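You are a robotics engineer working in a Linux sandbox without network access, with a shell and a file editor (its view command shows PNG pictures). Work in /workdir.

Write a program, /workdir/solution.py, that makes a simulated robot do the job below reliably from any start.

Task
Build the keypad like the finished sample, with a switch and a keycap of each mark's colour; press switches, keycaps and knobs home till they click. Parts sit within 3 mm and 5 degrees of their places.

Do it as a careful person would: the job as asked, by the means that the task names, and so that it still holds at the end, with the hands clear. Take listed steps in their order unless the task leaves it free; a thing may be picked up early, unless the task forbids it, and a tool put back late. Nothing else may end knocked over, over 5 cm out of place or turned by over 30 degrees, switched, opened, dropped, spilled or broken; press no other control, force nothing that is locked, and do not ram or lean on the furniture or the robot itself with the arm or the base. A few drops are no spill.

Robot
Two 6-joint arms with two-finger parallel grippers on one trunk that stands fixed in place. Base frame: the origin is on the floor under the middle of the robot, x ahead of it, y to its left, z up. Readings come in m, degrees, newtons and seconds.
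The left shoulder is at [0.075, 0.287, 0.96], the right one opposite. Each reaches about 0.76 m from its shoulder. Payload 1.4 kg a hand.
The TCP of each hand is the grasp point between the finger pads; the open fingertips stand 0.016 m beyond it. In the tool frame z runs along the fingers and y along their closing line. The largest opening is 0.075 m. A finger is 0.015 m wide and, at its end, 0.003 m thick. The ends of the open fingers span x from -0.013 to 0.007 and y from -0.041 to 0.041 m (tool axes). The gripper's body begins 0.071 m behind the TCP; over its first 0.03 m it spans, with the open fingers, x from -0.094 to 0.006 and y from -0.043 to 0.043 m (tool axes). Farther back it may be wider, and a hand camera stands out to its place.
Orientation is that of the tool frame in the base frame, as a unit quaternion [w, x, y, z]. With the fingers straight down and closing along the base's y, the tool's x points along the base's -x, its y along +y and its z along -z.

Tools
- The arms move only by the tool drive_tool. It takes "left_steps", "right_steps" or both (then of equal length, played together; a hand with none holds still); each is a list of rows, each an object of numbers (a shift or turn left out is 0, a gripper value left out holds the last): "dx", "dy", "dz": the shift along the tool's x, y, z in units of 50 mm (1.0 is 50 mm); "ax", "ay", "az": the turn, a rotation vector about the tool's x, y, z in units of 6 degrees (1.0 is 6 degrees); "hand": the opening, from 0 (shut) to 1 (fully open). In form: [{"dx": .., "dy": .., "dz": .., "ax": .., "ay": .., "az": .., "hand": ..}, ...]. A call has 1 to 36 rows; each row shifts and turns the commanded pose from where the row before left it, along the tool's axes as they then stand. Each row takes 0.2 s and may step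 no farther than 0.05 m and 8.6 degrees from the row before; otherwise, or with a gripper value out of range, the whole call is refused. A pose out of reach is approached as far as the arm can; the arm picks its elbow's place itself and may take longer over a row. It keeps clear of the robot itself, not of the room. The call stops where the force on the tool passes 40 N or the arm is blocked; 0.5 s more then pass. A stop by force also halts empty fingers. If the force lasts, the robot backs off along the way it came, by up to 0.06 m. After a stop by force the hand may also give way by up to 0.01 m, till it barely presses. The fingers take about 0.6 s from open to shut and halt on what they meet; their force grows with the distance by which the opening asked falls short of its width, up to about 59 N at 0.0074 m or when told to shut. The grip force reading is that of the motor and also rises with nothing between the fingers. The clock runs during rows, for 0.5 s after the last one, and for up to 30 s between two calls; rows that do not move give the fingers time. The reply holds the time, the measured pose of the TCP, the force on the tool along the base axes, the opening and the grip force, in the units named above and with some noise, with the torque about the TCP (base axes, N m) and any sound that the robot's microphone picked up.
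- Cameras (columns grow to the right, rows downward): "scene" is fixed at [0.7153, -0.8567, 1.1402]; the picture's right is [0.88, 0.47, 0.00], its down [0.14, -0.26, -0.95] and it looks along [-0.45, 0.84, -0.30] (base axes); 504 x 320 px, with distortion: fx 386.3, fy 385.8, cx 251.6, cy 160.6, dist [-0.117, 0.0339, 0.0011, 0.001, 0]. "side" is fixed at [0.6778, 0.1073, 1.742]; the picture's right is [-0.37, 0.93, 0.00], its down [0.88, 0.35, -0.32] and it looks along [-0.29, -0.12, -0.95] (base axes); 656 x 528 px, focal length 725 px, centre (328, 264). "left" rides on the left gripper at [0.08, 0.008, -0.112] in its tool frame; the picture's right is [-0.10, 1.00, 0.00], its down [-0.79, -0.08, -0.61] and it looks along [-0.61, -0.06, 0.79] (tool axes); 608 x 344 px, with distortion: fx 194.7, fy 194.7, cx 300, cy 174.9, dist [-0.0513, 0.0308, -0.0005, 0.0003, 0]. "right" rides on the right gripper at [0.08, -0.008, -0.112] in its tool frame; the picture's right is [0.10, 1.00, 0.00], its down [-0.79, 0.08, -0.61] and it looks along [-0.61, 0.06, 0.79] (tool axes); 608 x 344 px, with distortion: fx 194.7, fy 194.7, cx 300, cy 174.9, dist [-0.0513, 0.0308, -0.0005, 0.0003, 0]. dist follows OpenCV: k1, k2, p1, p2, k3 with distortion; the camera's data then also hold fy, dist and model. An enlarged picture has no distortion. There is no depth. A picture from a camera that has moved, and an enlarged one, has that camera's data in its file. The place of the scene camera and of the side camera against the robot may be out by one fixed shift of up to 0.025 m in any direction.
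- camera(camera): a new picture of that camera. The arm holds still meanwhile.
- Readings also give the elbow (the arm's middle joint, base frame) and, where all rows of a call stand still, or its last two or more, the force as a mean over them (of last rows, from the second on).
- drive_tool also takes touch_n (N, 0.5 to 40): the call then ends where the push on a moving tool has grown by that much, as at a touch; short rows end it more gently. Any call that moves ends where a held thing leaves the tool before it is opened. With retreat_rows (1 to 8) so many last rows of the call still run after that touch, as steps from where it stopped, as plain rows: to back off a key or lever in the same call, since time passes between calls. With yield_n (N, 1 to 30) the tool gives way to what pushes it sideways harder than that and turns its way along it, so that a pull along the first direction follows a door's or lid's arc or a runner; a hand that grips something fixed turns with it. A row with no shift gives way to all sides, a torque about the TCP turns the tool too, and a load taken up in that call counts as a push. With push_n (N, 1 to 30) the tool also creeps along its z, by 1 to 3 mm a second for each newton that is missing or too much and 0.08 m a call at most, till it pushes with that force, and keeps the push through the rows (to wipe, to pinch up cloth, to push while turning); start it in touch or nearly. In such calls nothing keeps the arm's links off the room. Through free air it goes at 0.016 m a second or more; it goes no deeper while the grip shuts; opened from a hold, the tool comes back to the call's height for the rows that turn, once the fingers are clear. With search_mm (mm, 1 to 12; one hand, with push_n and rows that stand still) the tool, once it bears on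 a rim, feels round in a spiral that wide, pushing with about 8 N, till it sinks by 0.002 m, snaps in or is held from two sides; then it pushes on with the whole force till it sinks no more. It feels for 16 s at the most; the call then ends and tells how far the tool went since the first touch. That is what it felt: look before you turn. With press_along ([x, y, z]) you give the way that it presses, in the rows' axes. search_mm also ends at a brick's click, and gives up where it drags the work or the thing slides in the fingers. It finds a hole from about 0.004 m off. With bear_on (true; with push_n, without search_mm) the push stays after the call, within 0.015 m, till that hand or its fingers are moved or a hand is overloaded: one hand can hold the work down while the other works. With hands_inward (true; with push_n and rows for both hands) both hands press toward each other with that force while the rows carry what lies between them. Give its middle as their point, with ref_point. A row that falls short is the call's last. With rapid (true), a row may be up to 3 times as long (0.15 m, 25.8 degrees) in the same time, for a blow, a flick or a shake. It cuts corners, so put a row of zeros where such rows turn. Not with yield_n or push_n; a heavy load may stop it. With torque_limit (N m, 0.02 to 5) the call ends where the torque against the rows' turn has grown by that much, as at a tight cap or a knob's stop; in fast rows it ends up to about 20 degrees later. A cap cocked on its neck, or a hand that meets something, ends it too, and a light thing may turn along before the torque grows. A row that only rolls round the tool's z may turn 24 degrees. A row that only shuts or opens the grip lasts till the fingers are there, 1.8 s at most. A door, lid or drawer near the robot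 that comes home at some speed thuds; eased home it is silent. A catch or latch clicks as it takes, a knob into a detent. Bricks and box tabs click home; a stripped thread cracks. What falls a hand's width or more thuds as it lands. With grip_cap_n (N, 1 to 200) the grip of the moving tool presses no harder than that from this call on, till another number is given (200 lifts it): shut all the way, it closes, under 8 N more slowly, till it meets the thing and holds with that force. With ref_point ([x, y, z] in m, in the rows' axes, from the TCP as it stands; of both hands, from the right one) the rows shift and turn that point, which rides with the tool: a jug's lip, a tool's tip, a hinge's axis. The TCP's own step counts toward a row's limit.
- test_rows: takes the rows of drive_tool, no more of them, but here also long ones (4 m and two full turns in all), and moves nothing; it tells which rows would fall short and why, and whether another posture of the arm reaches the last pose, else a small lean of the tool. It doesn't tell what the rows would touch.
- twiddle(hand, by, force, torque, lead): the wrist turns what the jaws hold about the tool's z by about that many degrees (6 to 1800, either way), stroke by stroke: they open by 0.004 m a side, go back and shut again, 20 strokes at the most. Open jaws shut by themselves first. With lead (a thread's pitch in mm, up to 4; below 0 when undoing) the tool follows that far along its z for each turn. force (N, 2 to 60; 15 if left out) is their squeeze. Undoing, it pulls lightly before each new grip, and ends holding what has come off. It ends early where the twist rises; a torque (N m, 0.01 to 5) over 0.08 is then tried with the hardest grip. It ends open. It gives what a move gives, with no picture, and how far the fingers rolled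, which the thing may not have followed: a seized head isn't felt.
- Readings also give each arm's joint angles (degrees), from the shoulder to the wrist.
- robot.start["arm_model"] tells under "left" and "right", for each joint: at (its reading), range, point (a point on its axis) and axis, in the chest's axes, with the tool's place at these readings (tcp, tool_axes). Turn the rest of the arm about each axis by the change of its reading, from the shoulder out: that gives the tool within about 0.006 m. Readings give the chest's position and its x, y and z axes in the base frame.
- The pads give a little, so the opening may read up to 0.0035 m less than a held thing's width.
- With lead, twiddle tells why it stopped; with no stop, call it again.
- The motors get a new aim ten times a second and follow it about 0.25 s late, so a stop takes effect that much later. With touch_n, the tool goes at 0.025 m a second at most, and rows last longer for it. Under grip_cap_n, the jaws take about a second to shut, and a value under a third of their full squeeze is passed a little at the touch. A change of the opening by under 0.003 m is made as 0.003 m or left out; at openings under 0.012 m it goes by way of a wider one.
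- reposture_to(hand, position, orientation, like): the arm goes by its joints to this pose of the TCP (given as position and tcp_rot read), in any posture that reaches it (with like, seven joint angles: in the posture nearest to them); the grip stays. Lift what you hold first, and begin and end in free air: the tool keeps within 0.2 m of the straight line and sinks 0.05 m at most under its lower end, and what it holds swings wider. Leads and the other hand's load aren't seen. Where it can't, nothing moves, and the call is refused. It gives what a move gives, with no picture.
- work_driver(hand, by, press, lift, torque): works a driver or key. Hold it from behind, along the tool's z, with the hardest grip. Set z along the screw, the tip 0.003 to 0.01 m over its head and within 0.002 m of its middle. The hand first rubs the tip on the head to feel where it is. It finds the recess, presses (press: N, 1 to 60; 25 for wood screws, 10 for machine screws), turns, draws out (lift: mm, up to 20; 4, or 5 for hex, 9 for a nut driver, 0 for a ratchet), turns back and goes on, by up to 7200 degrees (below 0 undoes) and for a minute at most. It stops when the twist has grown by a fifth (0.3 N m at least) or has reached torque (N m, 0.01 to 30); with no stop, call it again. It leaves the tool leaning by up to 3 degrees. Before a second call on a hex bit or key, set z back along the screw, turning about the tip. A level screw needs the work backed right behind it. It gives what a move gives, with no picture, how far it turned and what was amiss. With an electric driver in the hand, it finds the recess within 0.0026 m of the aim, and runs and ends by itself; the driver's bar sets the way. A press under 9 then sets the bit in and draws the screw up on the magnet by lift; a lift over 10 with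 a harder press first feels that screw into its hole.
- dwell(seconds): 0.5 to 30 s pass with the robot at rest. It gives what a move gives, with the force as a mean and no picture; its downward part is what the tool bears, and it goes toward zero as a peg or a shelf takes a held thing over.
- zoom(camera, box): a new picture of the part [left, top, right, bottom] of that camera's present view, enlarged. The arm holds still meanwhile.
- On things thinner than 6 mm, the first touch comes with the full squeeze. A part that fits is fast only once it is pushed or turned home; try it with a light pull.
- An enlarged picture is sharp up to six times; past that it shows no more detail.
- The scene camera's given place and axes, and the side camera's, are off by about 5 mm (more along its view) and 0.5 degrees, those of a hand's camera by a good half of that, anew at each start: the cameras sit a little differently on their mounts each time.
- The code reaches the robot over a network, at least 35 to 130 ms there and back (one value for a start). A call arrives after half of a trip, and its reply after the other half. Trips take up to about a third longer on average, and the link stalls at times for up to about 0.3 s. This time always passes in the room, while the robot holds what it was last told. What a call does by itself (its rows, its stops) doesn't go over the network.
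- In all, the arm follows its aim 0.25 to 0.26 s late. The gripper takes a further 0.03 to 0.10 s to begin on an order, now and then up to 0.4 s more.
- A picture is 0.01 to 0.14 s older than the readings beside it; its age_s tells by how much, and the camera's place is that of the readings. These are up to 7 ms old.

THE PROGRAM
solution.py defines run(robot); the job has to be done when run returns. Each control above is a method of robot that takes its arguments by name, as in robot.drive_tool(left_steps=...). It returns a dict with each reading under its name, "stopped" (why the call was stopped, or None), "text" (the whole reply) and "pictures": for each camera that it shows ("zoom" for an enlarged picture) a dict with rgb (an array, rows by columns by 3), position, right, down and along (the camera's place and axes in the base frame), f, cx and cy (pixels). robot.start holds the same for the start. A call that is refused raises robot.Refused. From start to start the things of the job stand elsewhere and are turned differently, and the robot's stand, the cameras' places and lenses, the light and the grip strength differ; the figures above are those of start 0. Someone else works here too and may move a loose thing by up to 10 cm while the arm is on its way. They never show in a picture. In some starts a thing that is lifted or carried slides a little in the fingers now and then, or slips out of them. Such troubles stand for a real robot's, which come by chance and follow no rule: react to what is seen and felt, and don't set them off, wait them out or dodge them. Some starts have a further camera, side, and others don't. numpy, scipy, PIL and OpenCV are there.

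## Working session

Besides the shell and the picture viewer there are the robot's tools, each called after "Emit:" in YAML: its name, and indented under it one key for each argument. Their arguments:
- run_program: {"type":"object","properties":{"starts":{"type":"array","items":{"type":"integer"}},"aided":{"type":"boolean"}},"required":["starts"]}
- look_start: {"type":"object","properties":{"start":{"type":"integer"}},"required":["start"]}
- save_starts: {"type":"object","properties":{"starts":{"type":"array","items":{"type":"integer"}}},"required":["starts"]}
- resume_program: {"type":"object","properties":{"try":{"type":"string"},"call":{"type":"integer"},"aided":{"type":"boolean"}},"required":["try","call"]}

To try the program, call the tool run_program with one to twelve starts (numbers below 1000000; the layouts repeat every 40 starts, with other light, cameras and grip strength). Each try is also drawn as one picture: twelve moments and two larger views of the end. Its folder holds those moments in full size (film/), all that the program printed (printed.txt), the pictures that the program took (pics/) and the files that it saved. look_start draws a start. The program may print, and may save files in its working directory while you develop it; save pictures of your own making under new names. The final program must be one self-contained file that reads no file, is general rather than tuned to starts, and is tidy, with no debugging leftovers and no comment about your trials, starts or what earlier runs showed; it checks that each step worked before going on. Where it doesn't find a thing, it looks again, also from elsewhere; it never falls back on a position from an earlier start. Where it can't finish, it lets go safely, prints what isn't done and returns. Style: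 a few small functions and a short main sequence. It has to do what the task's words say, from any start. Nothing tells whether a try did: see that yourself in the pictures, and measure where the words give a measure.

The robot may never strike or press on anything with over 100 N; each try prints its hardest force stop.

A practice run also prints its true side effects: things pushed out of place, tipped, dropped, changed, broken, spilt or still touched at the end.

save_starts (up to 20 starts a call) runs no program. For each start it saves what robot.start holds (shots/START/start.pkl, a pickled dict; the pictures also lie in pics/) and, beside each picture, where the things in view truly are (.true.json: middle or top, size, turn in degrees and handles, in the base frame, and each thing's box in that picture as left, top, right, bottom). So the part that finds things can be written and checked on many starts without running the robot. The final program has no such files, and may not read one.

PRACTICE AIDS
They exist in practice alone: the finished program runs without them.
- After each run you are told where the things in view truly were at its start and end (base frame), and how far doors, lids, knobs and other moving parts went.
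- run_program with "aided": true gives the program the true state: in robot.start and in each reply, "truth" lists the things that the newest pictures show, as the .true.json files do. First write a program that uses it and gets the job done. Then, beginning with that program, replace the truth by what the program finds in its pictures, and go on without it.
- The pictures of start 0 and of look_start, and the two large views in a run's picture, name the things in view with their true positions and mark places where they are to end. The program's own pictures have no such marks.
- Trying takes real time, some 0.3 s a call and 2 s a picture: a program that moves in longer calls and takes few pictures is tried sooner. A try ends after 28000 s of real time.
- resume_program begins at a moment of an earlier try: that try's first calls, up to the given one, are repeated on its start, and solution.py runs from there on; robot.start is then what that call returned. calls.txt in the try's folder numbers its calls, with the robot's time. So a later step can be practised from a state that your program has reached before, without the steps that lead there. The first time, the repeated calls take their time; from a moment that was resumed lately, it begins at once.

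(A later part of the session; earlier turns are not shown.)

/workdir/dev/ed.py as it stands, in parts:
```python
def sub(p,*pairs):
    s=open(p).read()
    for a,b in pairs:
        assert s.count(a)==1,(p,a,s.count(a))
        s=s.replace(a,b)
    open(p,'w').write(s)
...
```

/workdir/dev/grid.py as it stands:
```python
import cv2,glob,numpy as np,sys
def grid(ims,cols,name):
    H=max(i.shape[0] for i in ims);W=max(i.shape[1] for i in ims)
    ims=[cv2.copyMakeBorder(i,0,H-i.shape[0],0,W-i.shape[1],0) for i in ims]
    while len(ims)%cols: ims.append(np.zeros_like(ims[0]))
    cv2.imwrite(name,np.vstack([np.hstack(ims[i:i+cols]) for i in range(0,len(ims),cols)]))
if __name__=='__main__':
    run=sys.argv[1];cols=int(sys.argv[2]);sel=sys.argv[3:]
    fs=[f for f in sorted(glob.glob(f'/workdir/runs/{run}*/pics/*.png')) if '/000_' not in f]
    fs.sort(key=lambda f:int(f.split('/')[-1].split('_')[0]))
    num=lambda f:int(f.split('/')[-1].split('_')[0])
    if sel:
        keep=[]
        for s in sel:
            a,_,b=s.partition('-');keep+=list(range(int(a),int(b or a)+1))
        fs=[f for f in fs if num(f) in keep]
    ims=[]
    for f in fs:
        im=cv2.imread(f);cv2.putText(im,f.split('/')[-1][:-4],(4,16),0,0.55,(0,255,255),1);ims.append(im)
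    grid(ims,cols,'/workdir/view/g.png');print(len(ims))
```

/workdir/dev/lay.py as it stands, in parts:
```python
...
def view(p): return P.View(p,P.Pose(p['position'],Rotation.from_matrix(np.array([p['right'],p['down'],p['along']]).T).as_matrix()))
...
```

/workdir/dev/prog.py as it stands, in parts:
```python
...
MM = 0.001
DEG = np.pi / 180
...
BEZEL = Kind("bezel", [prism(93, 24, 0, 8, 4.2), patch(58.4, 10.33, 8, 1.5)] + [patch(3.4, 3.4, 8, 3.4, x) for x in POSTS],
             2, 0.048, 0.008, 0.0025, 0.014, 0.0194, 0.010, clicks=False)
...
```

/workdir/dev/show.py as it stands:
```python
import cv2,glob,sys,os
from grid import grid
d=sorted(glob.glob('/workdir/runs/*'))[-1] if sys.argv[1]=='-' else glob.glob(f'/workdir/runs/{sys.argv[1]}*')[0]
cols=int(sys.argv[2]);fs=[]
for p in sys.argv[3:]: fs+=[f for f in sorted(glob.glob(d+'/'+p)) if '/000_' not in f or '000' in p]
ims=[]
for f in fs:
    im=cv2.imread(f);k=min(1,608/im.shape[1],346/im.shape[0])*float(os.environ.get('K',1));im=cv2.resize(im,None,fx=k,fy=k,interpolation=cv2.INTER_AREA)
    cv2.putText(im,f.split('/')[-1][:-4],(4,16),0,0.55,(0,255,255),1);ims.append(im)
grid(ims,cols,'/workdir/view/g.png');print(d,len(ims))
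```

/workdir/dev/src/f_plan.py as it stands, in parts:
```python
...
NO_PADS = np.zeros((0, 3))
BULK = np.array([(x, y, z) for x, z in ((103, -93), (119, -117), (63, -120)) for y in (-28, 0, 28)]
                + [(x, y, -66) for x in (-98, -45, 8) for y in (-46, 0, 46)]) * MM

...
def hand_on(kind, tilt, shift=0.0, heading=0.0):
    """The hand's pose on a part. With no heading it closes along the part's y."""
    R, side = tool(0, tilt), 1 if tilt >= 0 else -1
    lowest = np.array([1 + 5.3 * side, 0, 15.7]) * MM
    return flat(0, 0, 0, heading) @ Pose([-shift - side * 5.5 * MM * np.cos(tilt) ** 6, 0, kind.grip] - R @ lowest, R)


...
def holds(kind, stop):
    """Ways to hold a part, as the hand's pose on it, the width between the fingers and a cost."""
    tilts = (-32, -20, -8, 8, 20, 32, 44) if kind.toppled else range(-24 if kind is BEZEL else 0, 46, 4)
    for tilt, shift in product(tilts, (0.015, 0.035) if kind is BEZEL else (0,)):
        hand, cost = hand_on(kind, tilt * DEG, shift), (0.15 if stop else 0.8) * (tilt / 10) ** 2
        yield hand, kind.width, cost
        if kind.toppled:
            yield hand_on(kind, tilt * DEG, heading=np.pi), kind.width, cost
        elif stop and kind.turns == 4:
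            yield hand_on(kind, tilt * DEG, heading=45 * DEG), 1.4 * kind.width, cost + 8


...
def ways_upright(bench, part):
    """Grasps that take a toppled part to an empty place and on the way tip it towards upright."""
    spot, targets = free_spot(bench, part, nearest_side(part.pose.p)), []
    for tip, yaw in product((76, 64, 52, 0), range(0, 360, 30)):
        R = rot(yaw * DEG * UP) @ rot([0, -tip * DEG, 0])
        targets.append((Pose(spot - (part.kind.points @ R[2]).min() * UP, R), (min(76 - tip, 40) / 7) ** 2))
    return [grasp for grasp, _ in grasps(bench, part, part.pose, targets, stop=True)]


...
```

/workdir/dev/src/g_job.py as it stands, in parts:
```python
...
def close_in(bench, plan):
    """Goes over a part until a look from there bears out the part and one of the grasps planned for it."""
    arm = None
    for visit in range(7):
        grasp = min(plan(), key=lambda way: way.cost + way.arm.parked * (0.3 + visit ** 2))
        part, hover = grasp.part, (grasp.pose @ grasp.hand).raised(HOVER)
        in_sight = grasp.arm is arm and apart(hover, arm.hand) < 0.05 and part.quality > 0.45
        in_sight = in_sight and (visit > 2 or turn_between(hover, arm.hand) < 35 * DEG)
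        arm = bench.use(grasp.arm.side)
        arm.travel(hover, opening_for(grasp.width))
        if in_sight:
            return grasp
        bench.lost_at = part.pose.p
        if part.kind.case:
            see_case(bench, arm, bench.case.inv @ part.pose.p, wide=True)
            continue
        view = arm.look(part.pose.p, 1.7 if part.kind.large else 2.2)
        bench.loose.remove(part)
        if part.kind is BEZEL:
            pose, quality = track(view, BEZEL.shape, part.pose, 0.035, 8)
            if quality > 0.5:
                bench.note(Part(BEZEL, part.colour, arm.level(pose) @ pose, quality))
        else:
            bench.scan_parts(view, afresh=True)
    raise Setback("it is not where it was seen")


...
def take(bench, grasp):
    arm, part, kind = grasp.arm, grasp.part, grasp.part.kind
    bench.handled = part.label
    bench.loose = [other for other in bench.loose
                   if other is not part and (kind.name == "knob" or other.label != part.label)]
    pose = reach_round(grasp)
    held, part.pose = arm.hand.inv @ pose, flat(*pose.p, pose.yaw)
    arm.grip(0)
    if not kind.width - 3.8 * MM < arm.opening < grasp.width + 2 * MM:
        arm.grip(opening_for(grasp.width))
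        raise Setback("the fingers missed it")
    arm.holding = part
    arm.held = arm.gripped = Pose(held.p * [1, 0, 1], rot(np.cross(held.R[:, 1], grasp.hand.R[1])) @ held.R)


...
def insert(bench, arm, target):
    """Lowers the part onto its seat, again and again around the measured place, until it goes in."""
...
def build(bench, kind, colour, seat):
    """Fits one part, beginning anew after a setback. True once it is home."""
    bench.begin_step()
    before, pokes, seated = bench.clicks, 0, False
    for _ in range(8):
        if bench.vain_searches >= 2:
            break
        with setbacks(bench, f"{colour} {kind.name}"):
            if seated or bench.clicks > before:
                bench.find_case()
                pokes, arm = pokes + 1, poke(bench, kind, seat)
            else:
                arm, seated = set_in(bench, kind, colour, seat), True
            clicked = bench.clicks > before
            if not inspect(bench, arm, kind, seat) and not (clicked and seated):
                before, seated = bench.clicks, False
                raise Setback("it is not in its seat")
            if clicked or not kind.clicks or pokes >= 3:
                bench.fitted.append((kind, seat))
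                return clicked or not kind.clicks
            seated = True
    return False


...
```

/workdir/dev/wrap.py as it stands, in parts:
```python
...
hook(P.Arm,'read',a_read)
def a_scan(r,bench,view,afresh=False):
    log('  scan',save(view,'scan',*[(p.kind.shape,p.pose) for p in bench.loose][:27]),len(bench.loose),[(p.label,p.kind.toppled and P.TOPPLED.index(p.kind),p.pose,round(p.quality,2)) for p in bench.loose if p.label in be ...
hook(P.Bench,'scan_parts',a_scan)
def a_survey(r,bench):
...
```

View /workdir/view/g.png

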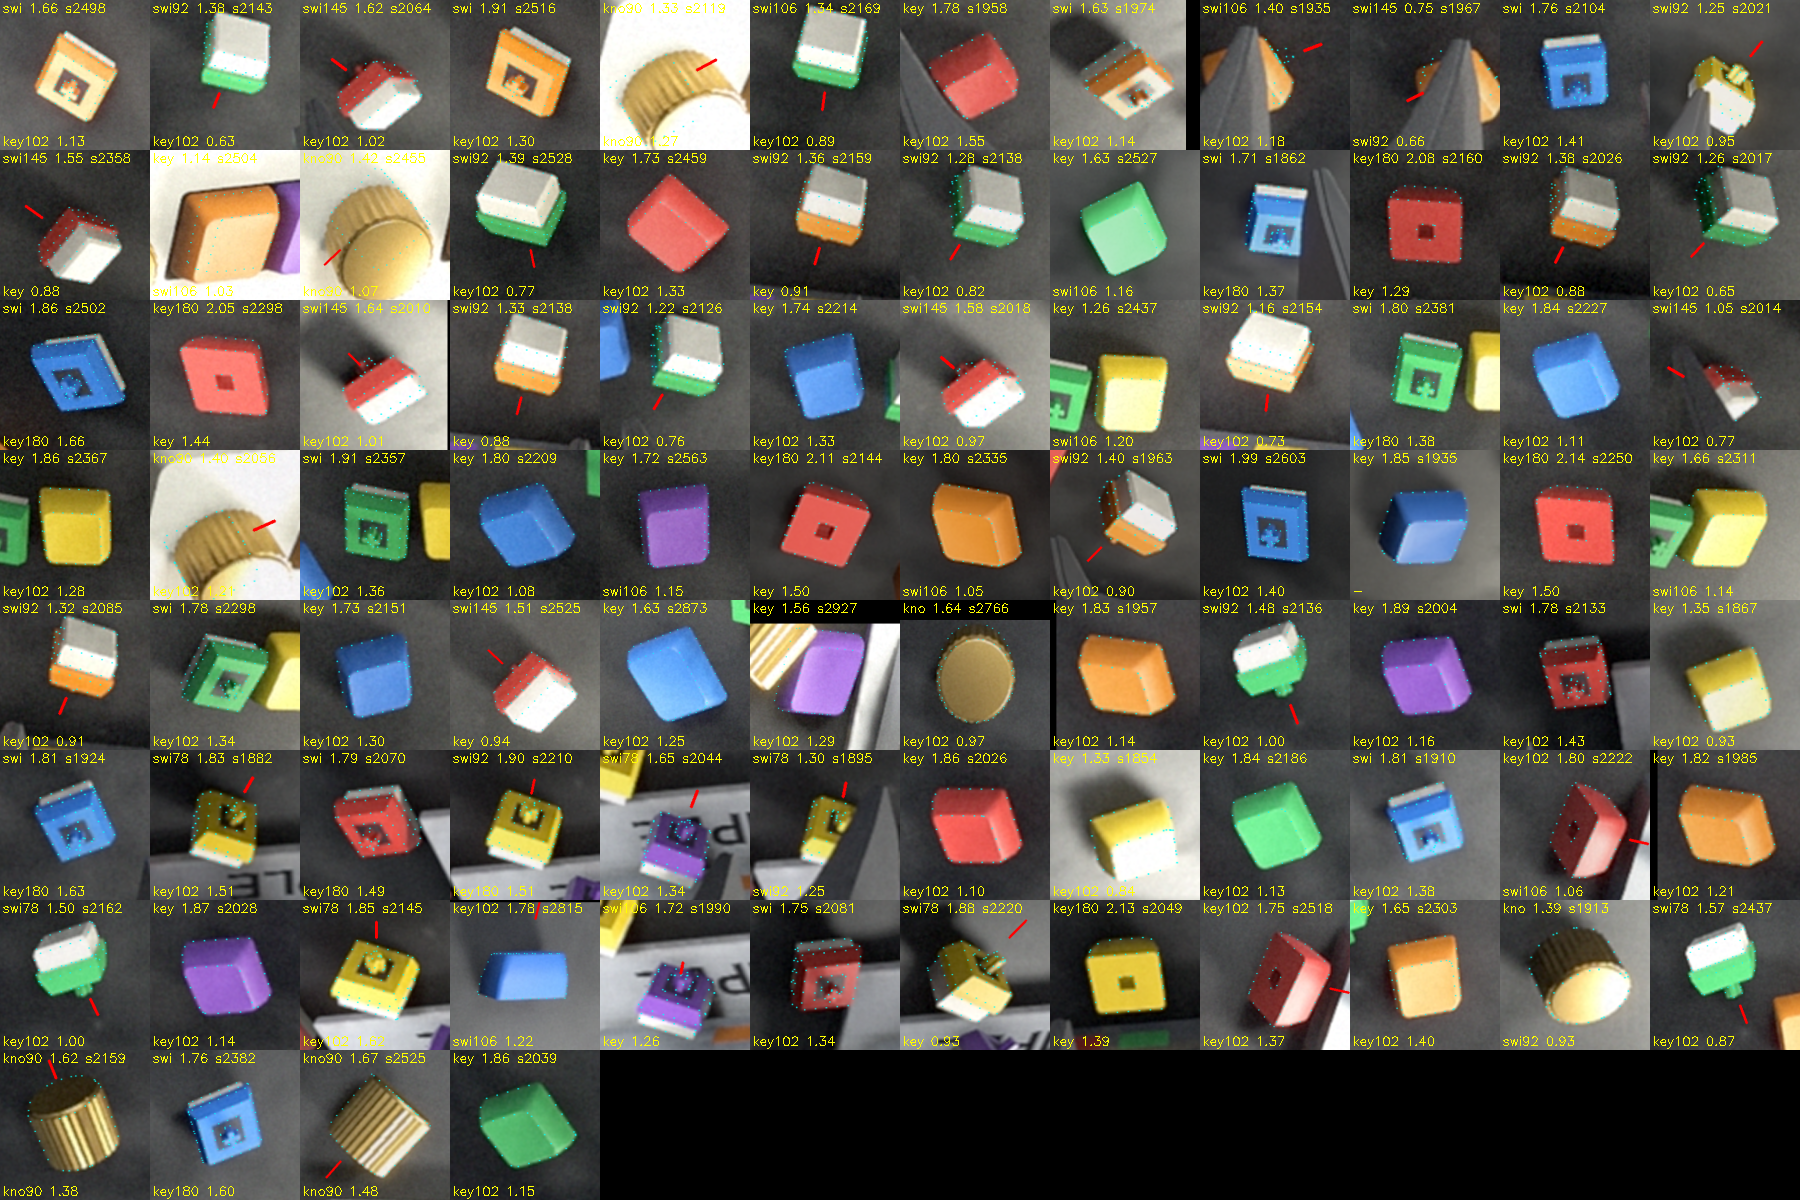

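```bash
cd /workdir/dev; python3 - <<'EOF'
from ed import *
sub('src/f_plan.py',
("""BULK = np.array([(x, y, z) for x, z in ((103, -93), (119, -117), (63, -120)) for y in (-28, 0, 28)]
                + [(x, y, -66) for x in (-98, -45, 8) for y in (-46, 0, 46)]) * MM""",
"""BULK = np.array([(x, y, z) for x, z in ((103, -93), (119, -117), (63, -120)) for y in range(-28, 29, 14)]
                + [(x, y, -66) for x in (-98, -72, -45, 8) for y in range(-46, 47, 23)]) * MM"""),
("""    tilts = (-32, -20, -8, 8, 20, 32, 44) if kind.toppled else range(-24 if kind is BEZEL else 0, 46, 4)
""","""    tilts = (-20, -8, 8, 20, 32, 44) if kind.toppled else range(-24 if kind is BEZEL else 0, 46, 4)
"""),
("""        if kind.toppled:
            yield hand_on(kind, tilt * DEG, heading=np.pi), kind.width, cost
""","""        if kind.turns == 1:
            for heading in (90, 180, 270):
                yield hand_on(kind, tilt * DEG, heading=heading * DEG), kind.width, cost
"""),
("""    for tip, yaw in product((76, 64, 52, 0), range(0, 360, 30)):""","""    for (tip, cost), yaw in product(((64, 0), (52, 4), (40, 12), (0, 25)), range(0, 360, 30)):"""),
("""R), (min(76 - tip, 40) / 7) ** 2))""","""R), cost))"""))
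sub('src/g_job.py',
("1.7 if part.kind.large else 2.2)","1.7 if part.kind.large else 3 if part.kind.toppled else 2.2)"),
("""    if not kind.width - 3.8 * MM < arm.opening < grasp.width + 2 * MM:""","""    if not kind.width - (0.011 if kind.toppled else 0.0038) < arm.opening < grasp.width + 2 * MM:"""),
("""    before, pokes, seated = bench.clicks, 0, False
    for _ in range(8):""","""    before, pokes, seated = bench.clicks, 0, False
    for _ in range(14):"""))
sub('wrap.py',("def a_scan(r,bench,view,afresh=False):\n","""def a_scan(r,bench,view,afresh=False):
    if bench.handled in bench.upset and afresh: pickle.dump((view.rgb,view.f,view.centre,view.pose,view.screens,bench.handled),open(f'v{N[0]+1:03d}.pkl','wb'))
"""))
EOF
sh mk.sh; cat > /workdir/solution.py <<'EOF'
import sys; sys.path.insert(0,'/workdir/dev')
import wrap
wrap.DROP=lambda p: p.colour in ('red','yellow','orange','brass')
run=wrap.run
EOF
python3 -c "import wrap"
```

```text
(no output)
```

Emit:
run_program:
  starts: [3015,3018,2020]

```text
start 3015: the program ran to its end; ended at 4241 s after 1538 calls; force stops 0; side effects: kp knob1 on the floor; picture: runs/036_start3015/film.png
truly, at the start (base frame, m): keypad case middle [0.57, -0.08, 0.768], turned -90.0 degrees; keypad bezel middle [0.508, -0.056, 0.754], turned -91.0 degrees; green key switch middle [0.424, -0.001, 0.758], turned 107.0 degrees; green keycap middle [0.454, -0.334, 0.755], turned -138.0 degrees; red key switch middle [0.428, 0.251, 0.758], turned 18.0 degrees; red keycap middle [0.536, -0.198, 0.755], turned -87.0 degrees; blue key switch middle [0.406, 0.04, 0.758], turned -35.0 degrees; blue keycap middle [0.437, -0.071, 0.755], turned 23.0 degrees; yellow key switch middle [0.491, 0.295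, 0.758], turned 3.0 degrees; yellow keycap middle [0.629, 0.009, 0.755], turned -18.0 degrees; purple key switch middle [0.458, 0.014, 0.758], turned 102.0 degrees; purple keycap middle [0.555, -0.275, 0.755], turned 110.0 degrees; orange key switch middle [0.47, 0.243, 0.758], turned -97.0 degrees; orange keycap middle [0.552, -0.33, 0.755], turned 69.0 degrees; brass knob middle [0.447, -0.189, 0.758], turned 146.0 degrees; brass knob middle [0.396, -0.231, 0.758], turned 138.0 degrees
truly, at the end (base frame, m): keypad case middle [0.429, -0.224, 0.768], turned -84.0 degrees; keypad bezel middle [0.429, -0.224, 0.77], turned 96.0 degrees; green key switch middle [0.424, -0.176, 0.769], turned -84.0 degrees; green keycap middle [0.424, -0.176, 0.777], turned -174.0 degrees; red key switch middle [0.426, -0.195, 0.769], turned -84.0 degrees; red keycap middle [0.426, -0.195, 0.777], turned 6.0 degrees; blue key switch middle [0.428, -0.214, 0.769], turned -85.0 degrees; blue keycap middle [0.428, -0.214, 0.777], turned -174.0 degrees; yellow key switch middle [0.533, -0.232, 0.757], turned 179.0 degrees; yellow keycap middle [0.629, 0.009, 0.755], turned -18.0 degrees; purple key switch middle [0.432, -0.252, 0.769], turned -83.0 degrees; purple keycap middle [0.432, -0.252, 0.777], turned -84.0 degrees; orange key switch middle [0.434, -0.271, 0.769], turned -84.0 degrees; orange keycap middle [0.434, -0.271, 0.777], turned 96.0 degrees; brass knob middle [0.436, -0.299, 0.782], turned -159.0 degrees; brass knob middle [0.078, -0.155, 0.008], turned -9.0 degrees
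{'calls': 964, 'relay': 17, 'poke': 2, 'setbacks': {'red switch: it slipped out of the fingers': 1, 'red switch: it is not where it was seen': 4, 'yellow switch: it slipped out of the fingers': 1, 'yellow switch: it is not where it was seen': 7, 'yellow switch: it is not to be seen': 2, 'Not done: yellow switch': 1, 'purple switch: it is not where it was seen': 1, 'orange switch: it slipped out of the fingers': 1, 'red keycap: it is not where it was seen': 1, 'red keycap: it slipped out of the fingers': 1, 'red keycap: the case is not where it was seen': 1, 'Not done: yellow keycap': 1, 'orange keycap: it is not where it was seen': 1, 'orange keycap: it slipped out of the fingers': 1, 'brass knob: it slipped out of the fingers': 2, 'brass knob: it is not in its seat': 1, 'brass knob: the case is not where it was seen': 1, 'brass knob: it is not where it was seen': 2, 'brass knob: it is not to be seen': 2, 'Not done: brass knob': 1}, 'stops': 2, 'short': 1, 'offaim': 1} real 3404

start 3018: the program ran to its end; ended at 2546 s after 1413 calls; force stops 0; side effects: none; picture: runs/036_start3018/film.png
truly, at the start (base frame, m): keypad case middle [0.534, -0.113, 0.768], turned -100.0 degrees; keypad bezel middle [0.405, 0.02, 0.754], turned -90.0 degrees; green key switch middle [0.435, 0.172, 0.758], turned 113.0 degrees; green keycap middle [0.521, 0.032, 0.755], turned -3.0 degrees; red key switch middle [0.405, 0.247, 0.758], turned 74.0 degrees; red keycap middle [0.433, -0.195, 0.755], turned -151.0 degrees; blue key switch middle [0.357, 0.009, 0.758], turned -8.0 degrees; blue keycap middle [0.34, 0.161, 0.755], turned 29.0 degrees; yellow key switch middle [0.433, -0.113, 0.758], turned 160.0 degrees; yellow keycap middle [0.552,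 0.097, 0.755], turned 156.0 degrees; purple key switch middle [0.371, -0.135, 0.758], turned 8.0 degrees; purple keycap middle [0.457, 0.008, 0.755], turned 33.0 degrees; orange key switch middle [0.357, 0.077, 0.758], turned -76.0 degrees; orange keycap middle [0.467, 0.049, 0.755], turned -67.0 degrees; brass knob middle [0.477, 0.1, 0.758], turned 155.0 degrees; brass knob middle [0.394, -0.276, 0.758], turned 42.0 degrees
truly, at the end (base frame, m): keypad case middle [0.567, -0.177, 0.768], turned -85.0 degrees; keypad bezel middle [0.378, -0.086, 0.754], turned 115.0 degrees; green key switch middle [0.563, -0.129, 0.769], turned 95.0 degrees; green keycap middle [0.563, -0.129, 0.777], turned 5.0 degrees; red key switch middle [0.564, -0.148, 0.77], turned 94.0 degrees; red keycap middle [0.564, -0.148, 0.779], turned -176.0 degrees; blue key switch middle [0.566, -0.167, 0.77], turned 5.0 degrees; blue keycap middle [0.566, -0.167, 0.779], turned -84.0 degrees; yellow key switch middle [0.568, -0.186, 0.77], turned -175.0 degrees; yellow keycap middle [0.568, -0.186, 0.779], turned 95.0 degrees; purple key switch middle [0.57, -0.205, 0.77], turned 4.0 degrees; purple keycap middle [0.57, -0.205, 0.779], turned 4.0 degrees; orange key switch middle [0.571, -0.224, 0.769], turned -85.0 degrees; orange keycap middle [0.571, -0.224, 0.777], turned -85.0 degrees; brass knob middle [0.477, 0.1, 0.758], turned 155.0 degrees; brass knob middle [0.394, -0.276, 0.758], turned 42.0 degrees
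{'calls': 966, 'relay': 7, 'setbacks': {'green switch: the case is not where it was seen': 1, 'red switch: it slipped out of the fingers': 1, 'yellow switch: it slipped out of the fingers': 1, 'orange switch: it slipped out of the fingers': 1, 'red keycap: it slipped out of the fingers': 1, 'blue keycap: it is out of reach this way': 1, 'Not done: blue keycap': 1, 'yellow keycap: it slipped out of the fingers': 1, 'Not done: yellow keycap': 1, 'Not done: purple keycap': 1, 'orange keycap: it slipped out of the fingers': 1, 'orange keycap: it does not go in': 3, 'white bezel: the case is not where it was seen': 6, 'white bezel: it is out of reach this way': 2, 'white bezel: the arm does not get there': 6, 'Not done: white bezel': 1, 'Not done: brass knob': 2}, 'poke': 15, 'short': 43, 'offaim': 40} real 1778

start 2020: the program ran to its end; ended at 3131 s after 1426 calls; force stops 0; side effects: none; picture: runs/036_start2020/film.png
truly, at the start (base frame, m): keypad case middle [0.573, 0.05, 0.768], turned -88.0 degrees; keypad bezel middle [0.455, 0.02, 0.754], turned -90.0 degrees; green key switch middle [0.49, 0.253, 0.758], turned 66.0 degrees; green keycap middle [0.557, -0.176, 0.755], turned 177.0 degrees; red key switch middle [0.575, -0.094, 0.758], turned -135.0 degrees; red keycap middle [0.593, -0.214, 0.755], turned 139.0 degrees; blue key switch middle [0.631, 0.066, 0.758], turned 25.0 degrees; blue keycap middle [0.471, -0.113, 0.755], turned -170.0 degrees; yellow key switch middle [0.458, 0.187, 0.758], turned -79.0 degrees; yellow keycap middle [0.421, -0.115, 0.755], turned -90.0 degrees; purple key switch middle [0.484, 0.29, 0.758], turned 106.0 degrees; purple keycap middle [0.515, -0.165, 0.755], turned -44.0 degrees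; orange key switch middle [0.44, 0.149, 0.758], turned 75.0 degrees; orange keycap middle [0.414, 0.06, 0.755], turned -60.0 degrees; brass knob middle [0.394, 0.004, 0.758], turned 131.0 degrees; brass knob middle [0.566, -0.258, 0.758], turned 155.0 degrees
truly, at the end (base frame, m): keypad case middle [0.425, 0.223, 0.768], turned -87.0 degrees; keypad bezel middle [0.425, 0.223, 0.77], turned -87.0 degrees; green key switch middle [0.423, 0.271, 0.769], turned 4.0 degrees; green keycap middle [0.423, 0.271, 0.777], turned 92.0 degrees; red key switch middle [0.427, 0.172, 0.769], turned -93.0 degrees; red keycap middle [0.593, -0.214, 0.755], turned 139.0 degrees; blue key switch middle [0.425, 0.233, 0.769], turned 3.0 degrees; blue keycap middle [0.425, 0.233, 0.777], turned -178.0 degrees; yellow key switch middle [0.425, 0.214, 0.769], turned -86.0 degrees; yellow keycap middle [0.425, 0.214, 0.777], turned 2.0 degrees; purple key switch middle [0.426, 0.195, 0.769], turned 2.0 degrees; purple keycap middle [0.426, 0.195, 0.777], turned -87.0 degrees; orange key switch middle [0.526, 0.165, 0.76], turned 91.0 degrees; orange keycap middle [0.414, 0.06, 0.755], turned -60.0 degrees; brass knob middle [0.422, 0.299, 0.782], turned 4.0 degrees; brass knob middle [0.428, 0.147, 0.782], turned 46.0 degrees
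{'calls': 882, 'relay': 13, 'poke': 4, 'setbacks': {'red switch: it slipped out of the fingers': 1, 'red switch: it is not where it was seen': 2, 'red switch: it is not to be seen': 2, 'Not done: red switch': 1, 'yellow switch: it slipped out of the fingers': 1, 'orange switch: it slipped out of the fingers': 1, 'orange switch: it does not go in': 7, 'orange switch: it is not where it was seen': 6, 'Not done: orange switch': 1, 'Not done: red keycap': 1, 'yellow keycap: it slipped out of the fingers': 1, 'Not done: orange keycap': 1, 'brass knob: it slipped out of the fingers': 2}} real 2410
```

```bash
cd /workdir/runs/036_start3018; grep -v "^   press\|heard" log.txt | sed 's/np.float64//g; s/  */ /g' | cut -c1-190 | sed -n '/^site/,/== red switch/p' | head -70
```

```text
site <[ 490. -170. 752.] [ 0. 0. -85.5]> case <[ 530.8 -116.4 752.9] [ -0. 0. -100.5]> t=55.1
 scan v007 15 []
site <[ 490. -170. 752.] [ 0. 0. -85.3]> case <[ 535.5 -116.1 748.2] [ 0. 0. -100.3]> t=62.4
 see v008 W case q0.64
 plan w6 grey case right cost 0.4 tilt 10 from <[ 521.8 -189.6 750.7] [ -0. 0. -10.5]> q1.00 to <[ 496.2 -245.7 752. ] [0. 0. 4.7]> STOP-OVER
 take v009 q0.97 tip [-4.8 2.7 36.4] lean 0.1
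 take v010 q0.96 tip [-4.9 -0.2 17.4] lean 0.2
 gripped 5.3 lag [-0.7 -1.8 -4.3]
 carried v011 [0.96] <[ 511. -196.3 783.1] [ -2.3 2.7 -10.9]>
 carried v012 [0.92] <[ 490. -249.2 798.3] [-1.7 1.9 4.7]>
 see v013 W case q0.62
site None case <[ 486.3 -174.9 750.4] [ 0. 0. -84.7]> t=92.0
#### step 0 call 60
== green switch t=92.0 real 78
 scan v014 15 []
 plan w16 green switch left cost 4.0 tilt 16 from <[432.5 165.4 755. ] [ 0.1 0.8 24.1]> q0.71 to <[460. -40. 750.] [ 0. 0. -30.]> STOP-OVER
 take v015 q0.85 tip [-5.6 -0.1 22.8] lean 1.9
 take v016 q0.82 tip [-3.8 -0.5 4.2] lean 1.9
 take v017 q0.84 tip [-3.8 -0.7 5.4] lean 1.9
 gripped 14.3 lag [-1. 0.5 -3. ]
 scan v018 15 []
 plan w16 green switch right cost 1.2 tilt 12 from <[464.4 -36.3 751.4] [ -0.6 -0.2 -30. ]> q0.73 to <[-47.6 0. 9.4] [ 0. 0. 90.]> 
 take v019 q0.88 tip [-5.4 -0.1 22.8] lean 2.2
 take v020 q0.81 tip [-5.4 -0.4 5.1] lean 2.1
 gripped 14.3 lag [-0.7 -3.1 -4.8]
!! green switch: the case is not where it was seen
== green switch t=158.9 real 109
 scan v021 15 [(('switch', 'green'), False, <[466.3 -33.2 749.8] [ 0. 0. -30.7]>, 1.0)]
 scan v022 15 [(('switch', 'green'), False, <[466.7 -35.8 750. ] [-0.8 0.4 59.9]>, (0.75))]
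 plan w16 green switch right cost 4.9 tilt 24 from <[466.7 -35.8 750. ] [ -0.8 -0.3 -30.1]> q0.75 to <[-47.6 0. 9.4] [ 0. 0. 90.]> 
 take v023 q0.90 tip [-4.1 0. 21.4] lean 1.8
 take v024 q0.83 tip [-4.1 -0.4 5.5] lean 1.9
 take v025 q0.83 tip [-1.9 -0.2 5.4] lean 1.9
 gripped 14.3 lag [-1.1 -3.5 -4.9]
 see v026 W case q0.73 held q0.83/0.93/0.93/0.72/0.79/0.63 d[0.4 0.1 0.9] rel <[-0.9 -0.3 46.3] [-0. -0.4 -0.2]> rim 5.0
 see v027 case q0.96 held q0.83 d[0.3 0. 1. ] rel <[ 0.1 -0.2 18.9] [ 0.2 -0.8 -0.3]> rim 5.0
 see v028 case q0.97 held q0.84 d[0.1 0. 1. ] rel <[-0.1 -0. 10.1] [ 0.1 0.1 -0.2]> rim 5.0
 see v029 case q0.95 held q0.78 d[0.4 0. 0.8] rel <[ 0.3 -0.4 3.1] [ 0.1 0.2 -0.1]> rim 5.0
 see v030 case q0.90
 inspect v031 <[-0.1 -0.2 1. ] [ 0.1 -0.4 -1.1]> q0.82
 POKE
 see v032 W case q0.83
 see v033 case q0.94
 see v034 case q0.94
 see v035 case q0.91
 inspect v036 <[ 0.1 -0.1 -0.2] [-0.2 -0.1 0.1]> q0.82
#### step 1 call 137
== red switch t=228.6 real 150
```

```bash
cd /workdir/runs/036_start3015; f(){ grep -v "^   see\|^   press\|heard" log.txt | grep -v "scan v[0-9]* [0-9]* \[\]" | sed 's/np.float64//g; s/  */ /g' | cut -c1-180 | grep -v "^ gripped\|####"; }; f | sed -n '/== red switch/,/== blue switch/p' | head -40; f | sed -n '/== yellow switch/,/== purple switch/p' | head -50
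```

```text
== red switch t=225.3 real 148
 plan w16 red switch left cost 3.1 tilt 0 from <[423.7 251.1 752.5] [ 0.1 0.4 16.3]> q0.66 to <[410. -30. 750.] [ 0. 0. 60.]> STOP-OVER
 take v037 q0.90 tip [-6.2 2.3 21.5] lean 1.2
 take v038 q0.88 tip [-5.5 -0.5 5.4] lean 1.2
 take v039 q0.88 tip [-4.8 0.2 5.5] lean 1.2
 take v040 q0.87 tip [-5.8 -0.6 4.7] lean 1.2
 plan w16 red switch right cost 0.0 tilt 0 from <[414.2 -47.1 751.2] [ -0.8 -0.7 -25.8]> q0.64 to <[-28.6 0. 9.4] [0. 0. 0.]> 
 take v042 q0.89 tip [-5.2 -1. 22.2] lean 3.6
 take v043 q0.81 tip [-5.8 -0.6 4.6] lean 3.8
 DROP injected row 4/13 from <[411.8 -47.2 832.9] [ -40.5 -171. 5.5]> to <[ 431.8 -202. 820.7] [-115.6 -131.6 -4.4]>
!! red switch: it slipped out of the fingers
== red switch t=288.1 real 175
 scan v044 14 [(('switch', 'red'), 3, <[406.2 -80. 747.1] [-0.4 1.2 13. ]>, (0.49))]
 scan v045 14 [(('switch', 'red'), 3, <[410.5 -81.9 746.9] [ 1.6 4.3 13.5]>, 0.63)]
 plan w16 red switch right cost 5.6 TOPPLED3 tilt 8 from <[410.5 -81.9 746.9] [ 1.6 4.3 13.5]> q0.63 to <[410. -30. 752.4] [ 0. -52. 0.]> STOP-OVER
 take v046 q0.36 tip [-3.5 -2.6 18.6] lean 3.5
 take v047 q0.57 tip [-1.9 -3.6 5.6] lean 4.9
!! red switch: it is not where it was seen
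== red switch t=315.7 real 193
 scan v048 14 [(('switch', 'red'), 3, <[414.3 -85.8 747.2] [-1. 3. 12.2]>, (0.63))]
 scan v049 14 [(('switch', 'red'), 3, <[412.4 -83.6 748. ] [-2.1 0. 12. ]>, 0.73)]
 plan w16 red switch right cost 5.3 TOPPLED3 tilt 8 from <[412.4 -83.6 748. ] [-2.1 0. 12. ]> q0.73 to <[410. -40. 752.4] [ 13.6 -50.8 27.9]> STOP-OVER
 take v050 q0.83 tip [-1.2 2.1 22.2] lean 4.2
 take v051 q0.87 tip [-0.9 5.5 5.4] lean 4.3
 scan v052 14 [(('switch', 'red'), 0, <[420.6 -37.4 749.1] [ 13.2 0.4 -144.2]>, 0.75)]
 scan v053 13 [(('switch', 'red'), 1, <[413.8 -43.4 746.6] [ 1.6 0.1 -138.8]>, 0.44)]
 scan v054 14 [(('switch', 'red'), 0, <[424.3 -35.9 739.3] [ 13.4 5.8 -144.1]>, 0.86)]
 plan w16 red switch right cost 4.4 TOPPLED0 tilt 8 from <[424.3 -35.9 739.3] [ 13.4 5.8 -144.1]> q0.86 to <[410. -40. 754.1] [ 13.6 -50.8 27.9]> STOP-OVER
!! red switch: it is not where it was seen
== red switch t=382.1 real 234
 scan v055 14 [(('switch', 'red'), 1, <[423. -40.5 747.3] [ -1.2 -0.4 -144.7]>, (0.6))]
 scan v056 14 [(('switch', 'red'), 0, <[421.6 -18.7 746.8] [ 4.2 4.4 -148.6]>, 0.83)]
 plan w16 red switch left cost 0.6 TOPPLED0 tilt 20 from <[421.6 -18.7 746.8] [ 4.2 4.4 -148.6]> q0.83 to <[420. -20. 754.6] [ 0. -64. 0.]> STOP-OVER
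!! red switch: it is not where it was seen
== red switch t=410.2 real 252
 scan v057 14 [(('switch', 'red'), 1, <[422.4 -39.8 747.8] [ -1.7 -0.4 -144. ]>, (0.61))]
 scan v058 14 [(('switch', 'red'), 2, <[420.5 -38.5 741.4] [ -21.4 -4.4 -142.8]>, 0.88)]
 plan w16 red switch right cost 1.6 TOPPLED2 tilt 32 from <[420.5 -38.5 741.4] [ -21.4 -4.4 -142.8]> q0.88 to <[410. -40. 756.2] [-33.4 -57.8 -53.4]> STOP-OVER
 take v059 q0.43 tip [ 4.7 -2. 20. ] lean 4.2
 take v060 q0.72 tip [ 1.5 -0.9 6.1] lean 17.3
== yellow switch t=609.9 real 382
 plan w16 yellow switch left cost 3.4 tilt 0 from <[488.4 295.3 753. ] [0. 0.3 1.3]> q0.63 to <[410. -60. 750.] [ 0. 0. 60.]> STOP-OVER
 take v091 q0.93 tip [-7.6 2. 21.5] lean 0.8
 take v092 q0.83 tip [-5.8 0.7 4.6] lean 0.8
 plan w16 yellow switch right cost 0.0 tilt 0 from <[406.8 -69.6 752.8] [ 0.6 1.1 -25.7]> q0.71 to <[9.5 0. 9.4] [0. 0. 0.]> 
 take v094 q0.92 tip [-9.3 2. 22.2] lean 3.2
 take v095 q0.86 tip [-6.3 -0.9 4.6] lean 3.2
 DROP injected row 9/19 from <[408.2 -75.3 831.7] [ -39.9 -171.1 6.2]> to <[ 445.3 -237.9 815.4] [-115.7 -130.5 6.5]>
!! yellow switch: it slipped out of the fingers
== yellow switch t=671.0 real 416
 scan v096 12 [(('switch', 'yellow'), False, <[594.8 -3.7 753.1] [-0.2 -0.2 75.7]>, (0.28))]
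 scan v097 12 [(('switch', 'yellow'), 3, <[643.5 111.7 745.4] [ -1.5 1.4 -126. ]>, (0.53))]
 scan v102 12 [(('switch', 'yellow'), 3, <[ 541.4 -230.2 750.3] [ -1.4 -1.2 -135.9]>, (0.51))]
 scan v105 12 [(('switch', 'yellow'), 2, <[605.6 10.2 747.6] [ -0.4 0.3 -98.6]>, (0.29))]
 scan v108 12 [(('switch', 'yellow'), 3, <[ 541.9 -230. 750.7] [ -1.3 -1.1 -136.2]>, (0.5))]
 scan v111 13 [(('switch', 'yellow'), 2, <[607. 13.1 747.9] [ -0.9 -0.3 -88.6]>, (0.26))]
 scan v114 12 [(('switch', 'yellow'), 3, <[ 542. -229.7 750.7] [ -0.6 -0.7 -135.6]>, (0.51))]
!! yellow switch: it is not where it was seen
== yellow switch t=841.3 real 559
 scan v116 12 [(('switch', 'yellow'), 3, <[602.7 -1.9 748. ] [ 2. 3.4 -91.6]>, (0.43))]
 scan v119 12 [(('switch', 'yellow'), 3, <[ 541.1 -230.4 751.4] [ -0.9 -0.8 -135.7]>, (0.48))]
 scan v120 12 [(('switch', 'yellow'), 3, <[ 530.3 -233.7 748.5] [ -2. -2.3 -138.7]>, 0.76)]
 scan v123 13 [(('switch', 'yellow'), 2, <[609.2 13.5 747.8] [ 0.1 0.9 -99.2]>, (0.27))]
 scan v126 12 [(('switch', 'yellow'), 3, <[ 541.3 -230.2 750.5] [ -1.1 -1.1 -136.2]>, (0.49))]
 scan v127 12 [(('switch', 'yellow'), 3, <[ 530.2 -233.5 748.1] [ -2.3 -2.5 -138.7]>, 0.75)]
 plan w16 yellow switch right cost 6.8 TOPPLED3 tilt 32 from <[ 530.2 -233.5 748.1] [ -2.3 -2.5 -138.7]> q0.75 to <[410. -30. 753.9] [-33.4 -57.8 -53.4]> STOP-OVER
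!! yellow switch: it is not where it was seen
== yellow switch t=942.6 real 648
 scan v129 12 [(('switch', 'yellow'), 2, <[608.2 11.9 747.3] [ -0.6 0. -89. ]>, (0.29))]
 scan v132 12 [(('switch', 'yellow'), 3, <[ 540.6 -229.8 750.5] [ -1.7 -1.5 -135.9]>, (0.46))]
 scan v133 12 [(('switch', 'yellow'), 3, <[ 530.4 -234. 748.3] [ -2.3 -2.6 -138.8]>, 0.76)]
 scan v135 12 [(('switch', 'yellow'), 0, <[604. -6.3 745.7] [ -1.1 0. -107.5]>, (0.31))]
 scan v138 12 [(('switch', 'yellow'), 3, <[ 540.4 -230.6 751. ] [ -1.1 -1. -136.9]>, (0.48))]
 scan v139 12 [(('switch', 'yellow'), 3, <[ 530.3 -233.6 748.5] [ -2.2 -2.8 -139.1]>, 0.73)]
 plan w16 yellow switch right cost 11.8 TOPPLED3 tilt 32 from <[ 530.3 -233.6 748.5] [ -2.2 -2.8 -139.1]> q0.73 to <[410. -30. 753.9] [-33.4 -57.8 -53.4]> STOP-OVER
!! yellow switch: it is not where it was seen
== yellow switch t=1045.9 real 739
 scan v144 12 [(('switch', 'yellow'), 3, <[ 534.4 -231.6 750.3] [ -1.8 -1.1 -137.4]>, (0.48))]
 scan v145 12 [(('switch', 'yellow'), 3, <[ 528.8 -233.6 748.7] [ -2.8 -2.8 -140. ]>, 0.75)]
 scan v151 12 [(('switch', 'yellow'), 3, <[ 531. -232.2 750.1] [ -2.1 -1.1 -137.6]>, (0.49))]
 scan v157 12 [(('switch', 'yellow'), 3, <[ 528.3 -232.8 750.1] [ -0.8 -0.9 -141.1]>, (0.54))]
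 scan v163 12 [(('switch', 'yellow'), 3, <[ 526.2 -235.1 748.9] [ -1.7 -1.3 -142.5]>, (0.53))]
 scan v169 12 [(('switch', 'yellow'), 3, <[ 523.4 -234.8 750.3] [ -1.6 -1.2 -142.4]>, (0.48))]
 scan v175 12 [(('switch', 'yellow'), 3, <[ 525.3 -235.5 748.7] [ 0. -0.2 -138.1]>, (0.51))]
!! yellow switch: it is not where it was seen
== yellow switch t=1303.0 real 1001
 scan v180 12 [(('switch', 'yellow'), 0, <[ 524.9 -247.1 753.5] [ 0.7 -0.9 -62.7]>, (0.28))]
 scan v181 12 [(('switch', 'yellow'), 3, <[ 529.2 -232.6 751.9] [ -5.6 -3.9 -144.8]>, 0.78)]
 scan v184 12 [(('switch', 'yellow'), 3, <[625.6 -21.1 751.7] [ -2.1 -1.3 -116.6]>, (0.33))]
 scan v189 12 [(('switch', 'yellow'), 0, <[618. 8.6 751.3] [ 2.4 0.9 -107.3]>, (0.3))]
```

```bash
cd /workdir/dev; K=0.75 python3 show.py 036_start3015 4 'v04[5-7]*jpg' 'v05[014689]*jpg' 'v060*jpg' 'v09[678]*jpg' 'v10[23]*jpg' 'v12[0178]*jpg'
```

```text
/workdir/runs/036_start3015 19
```

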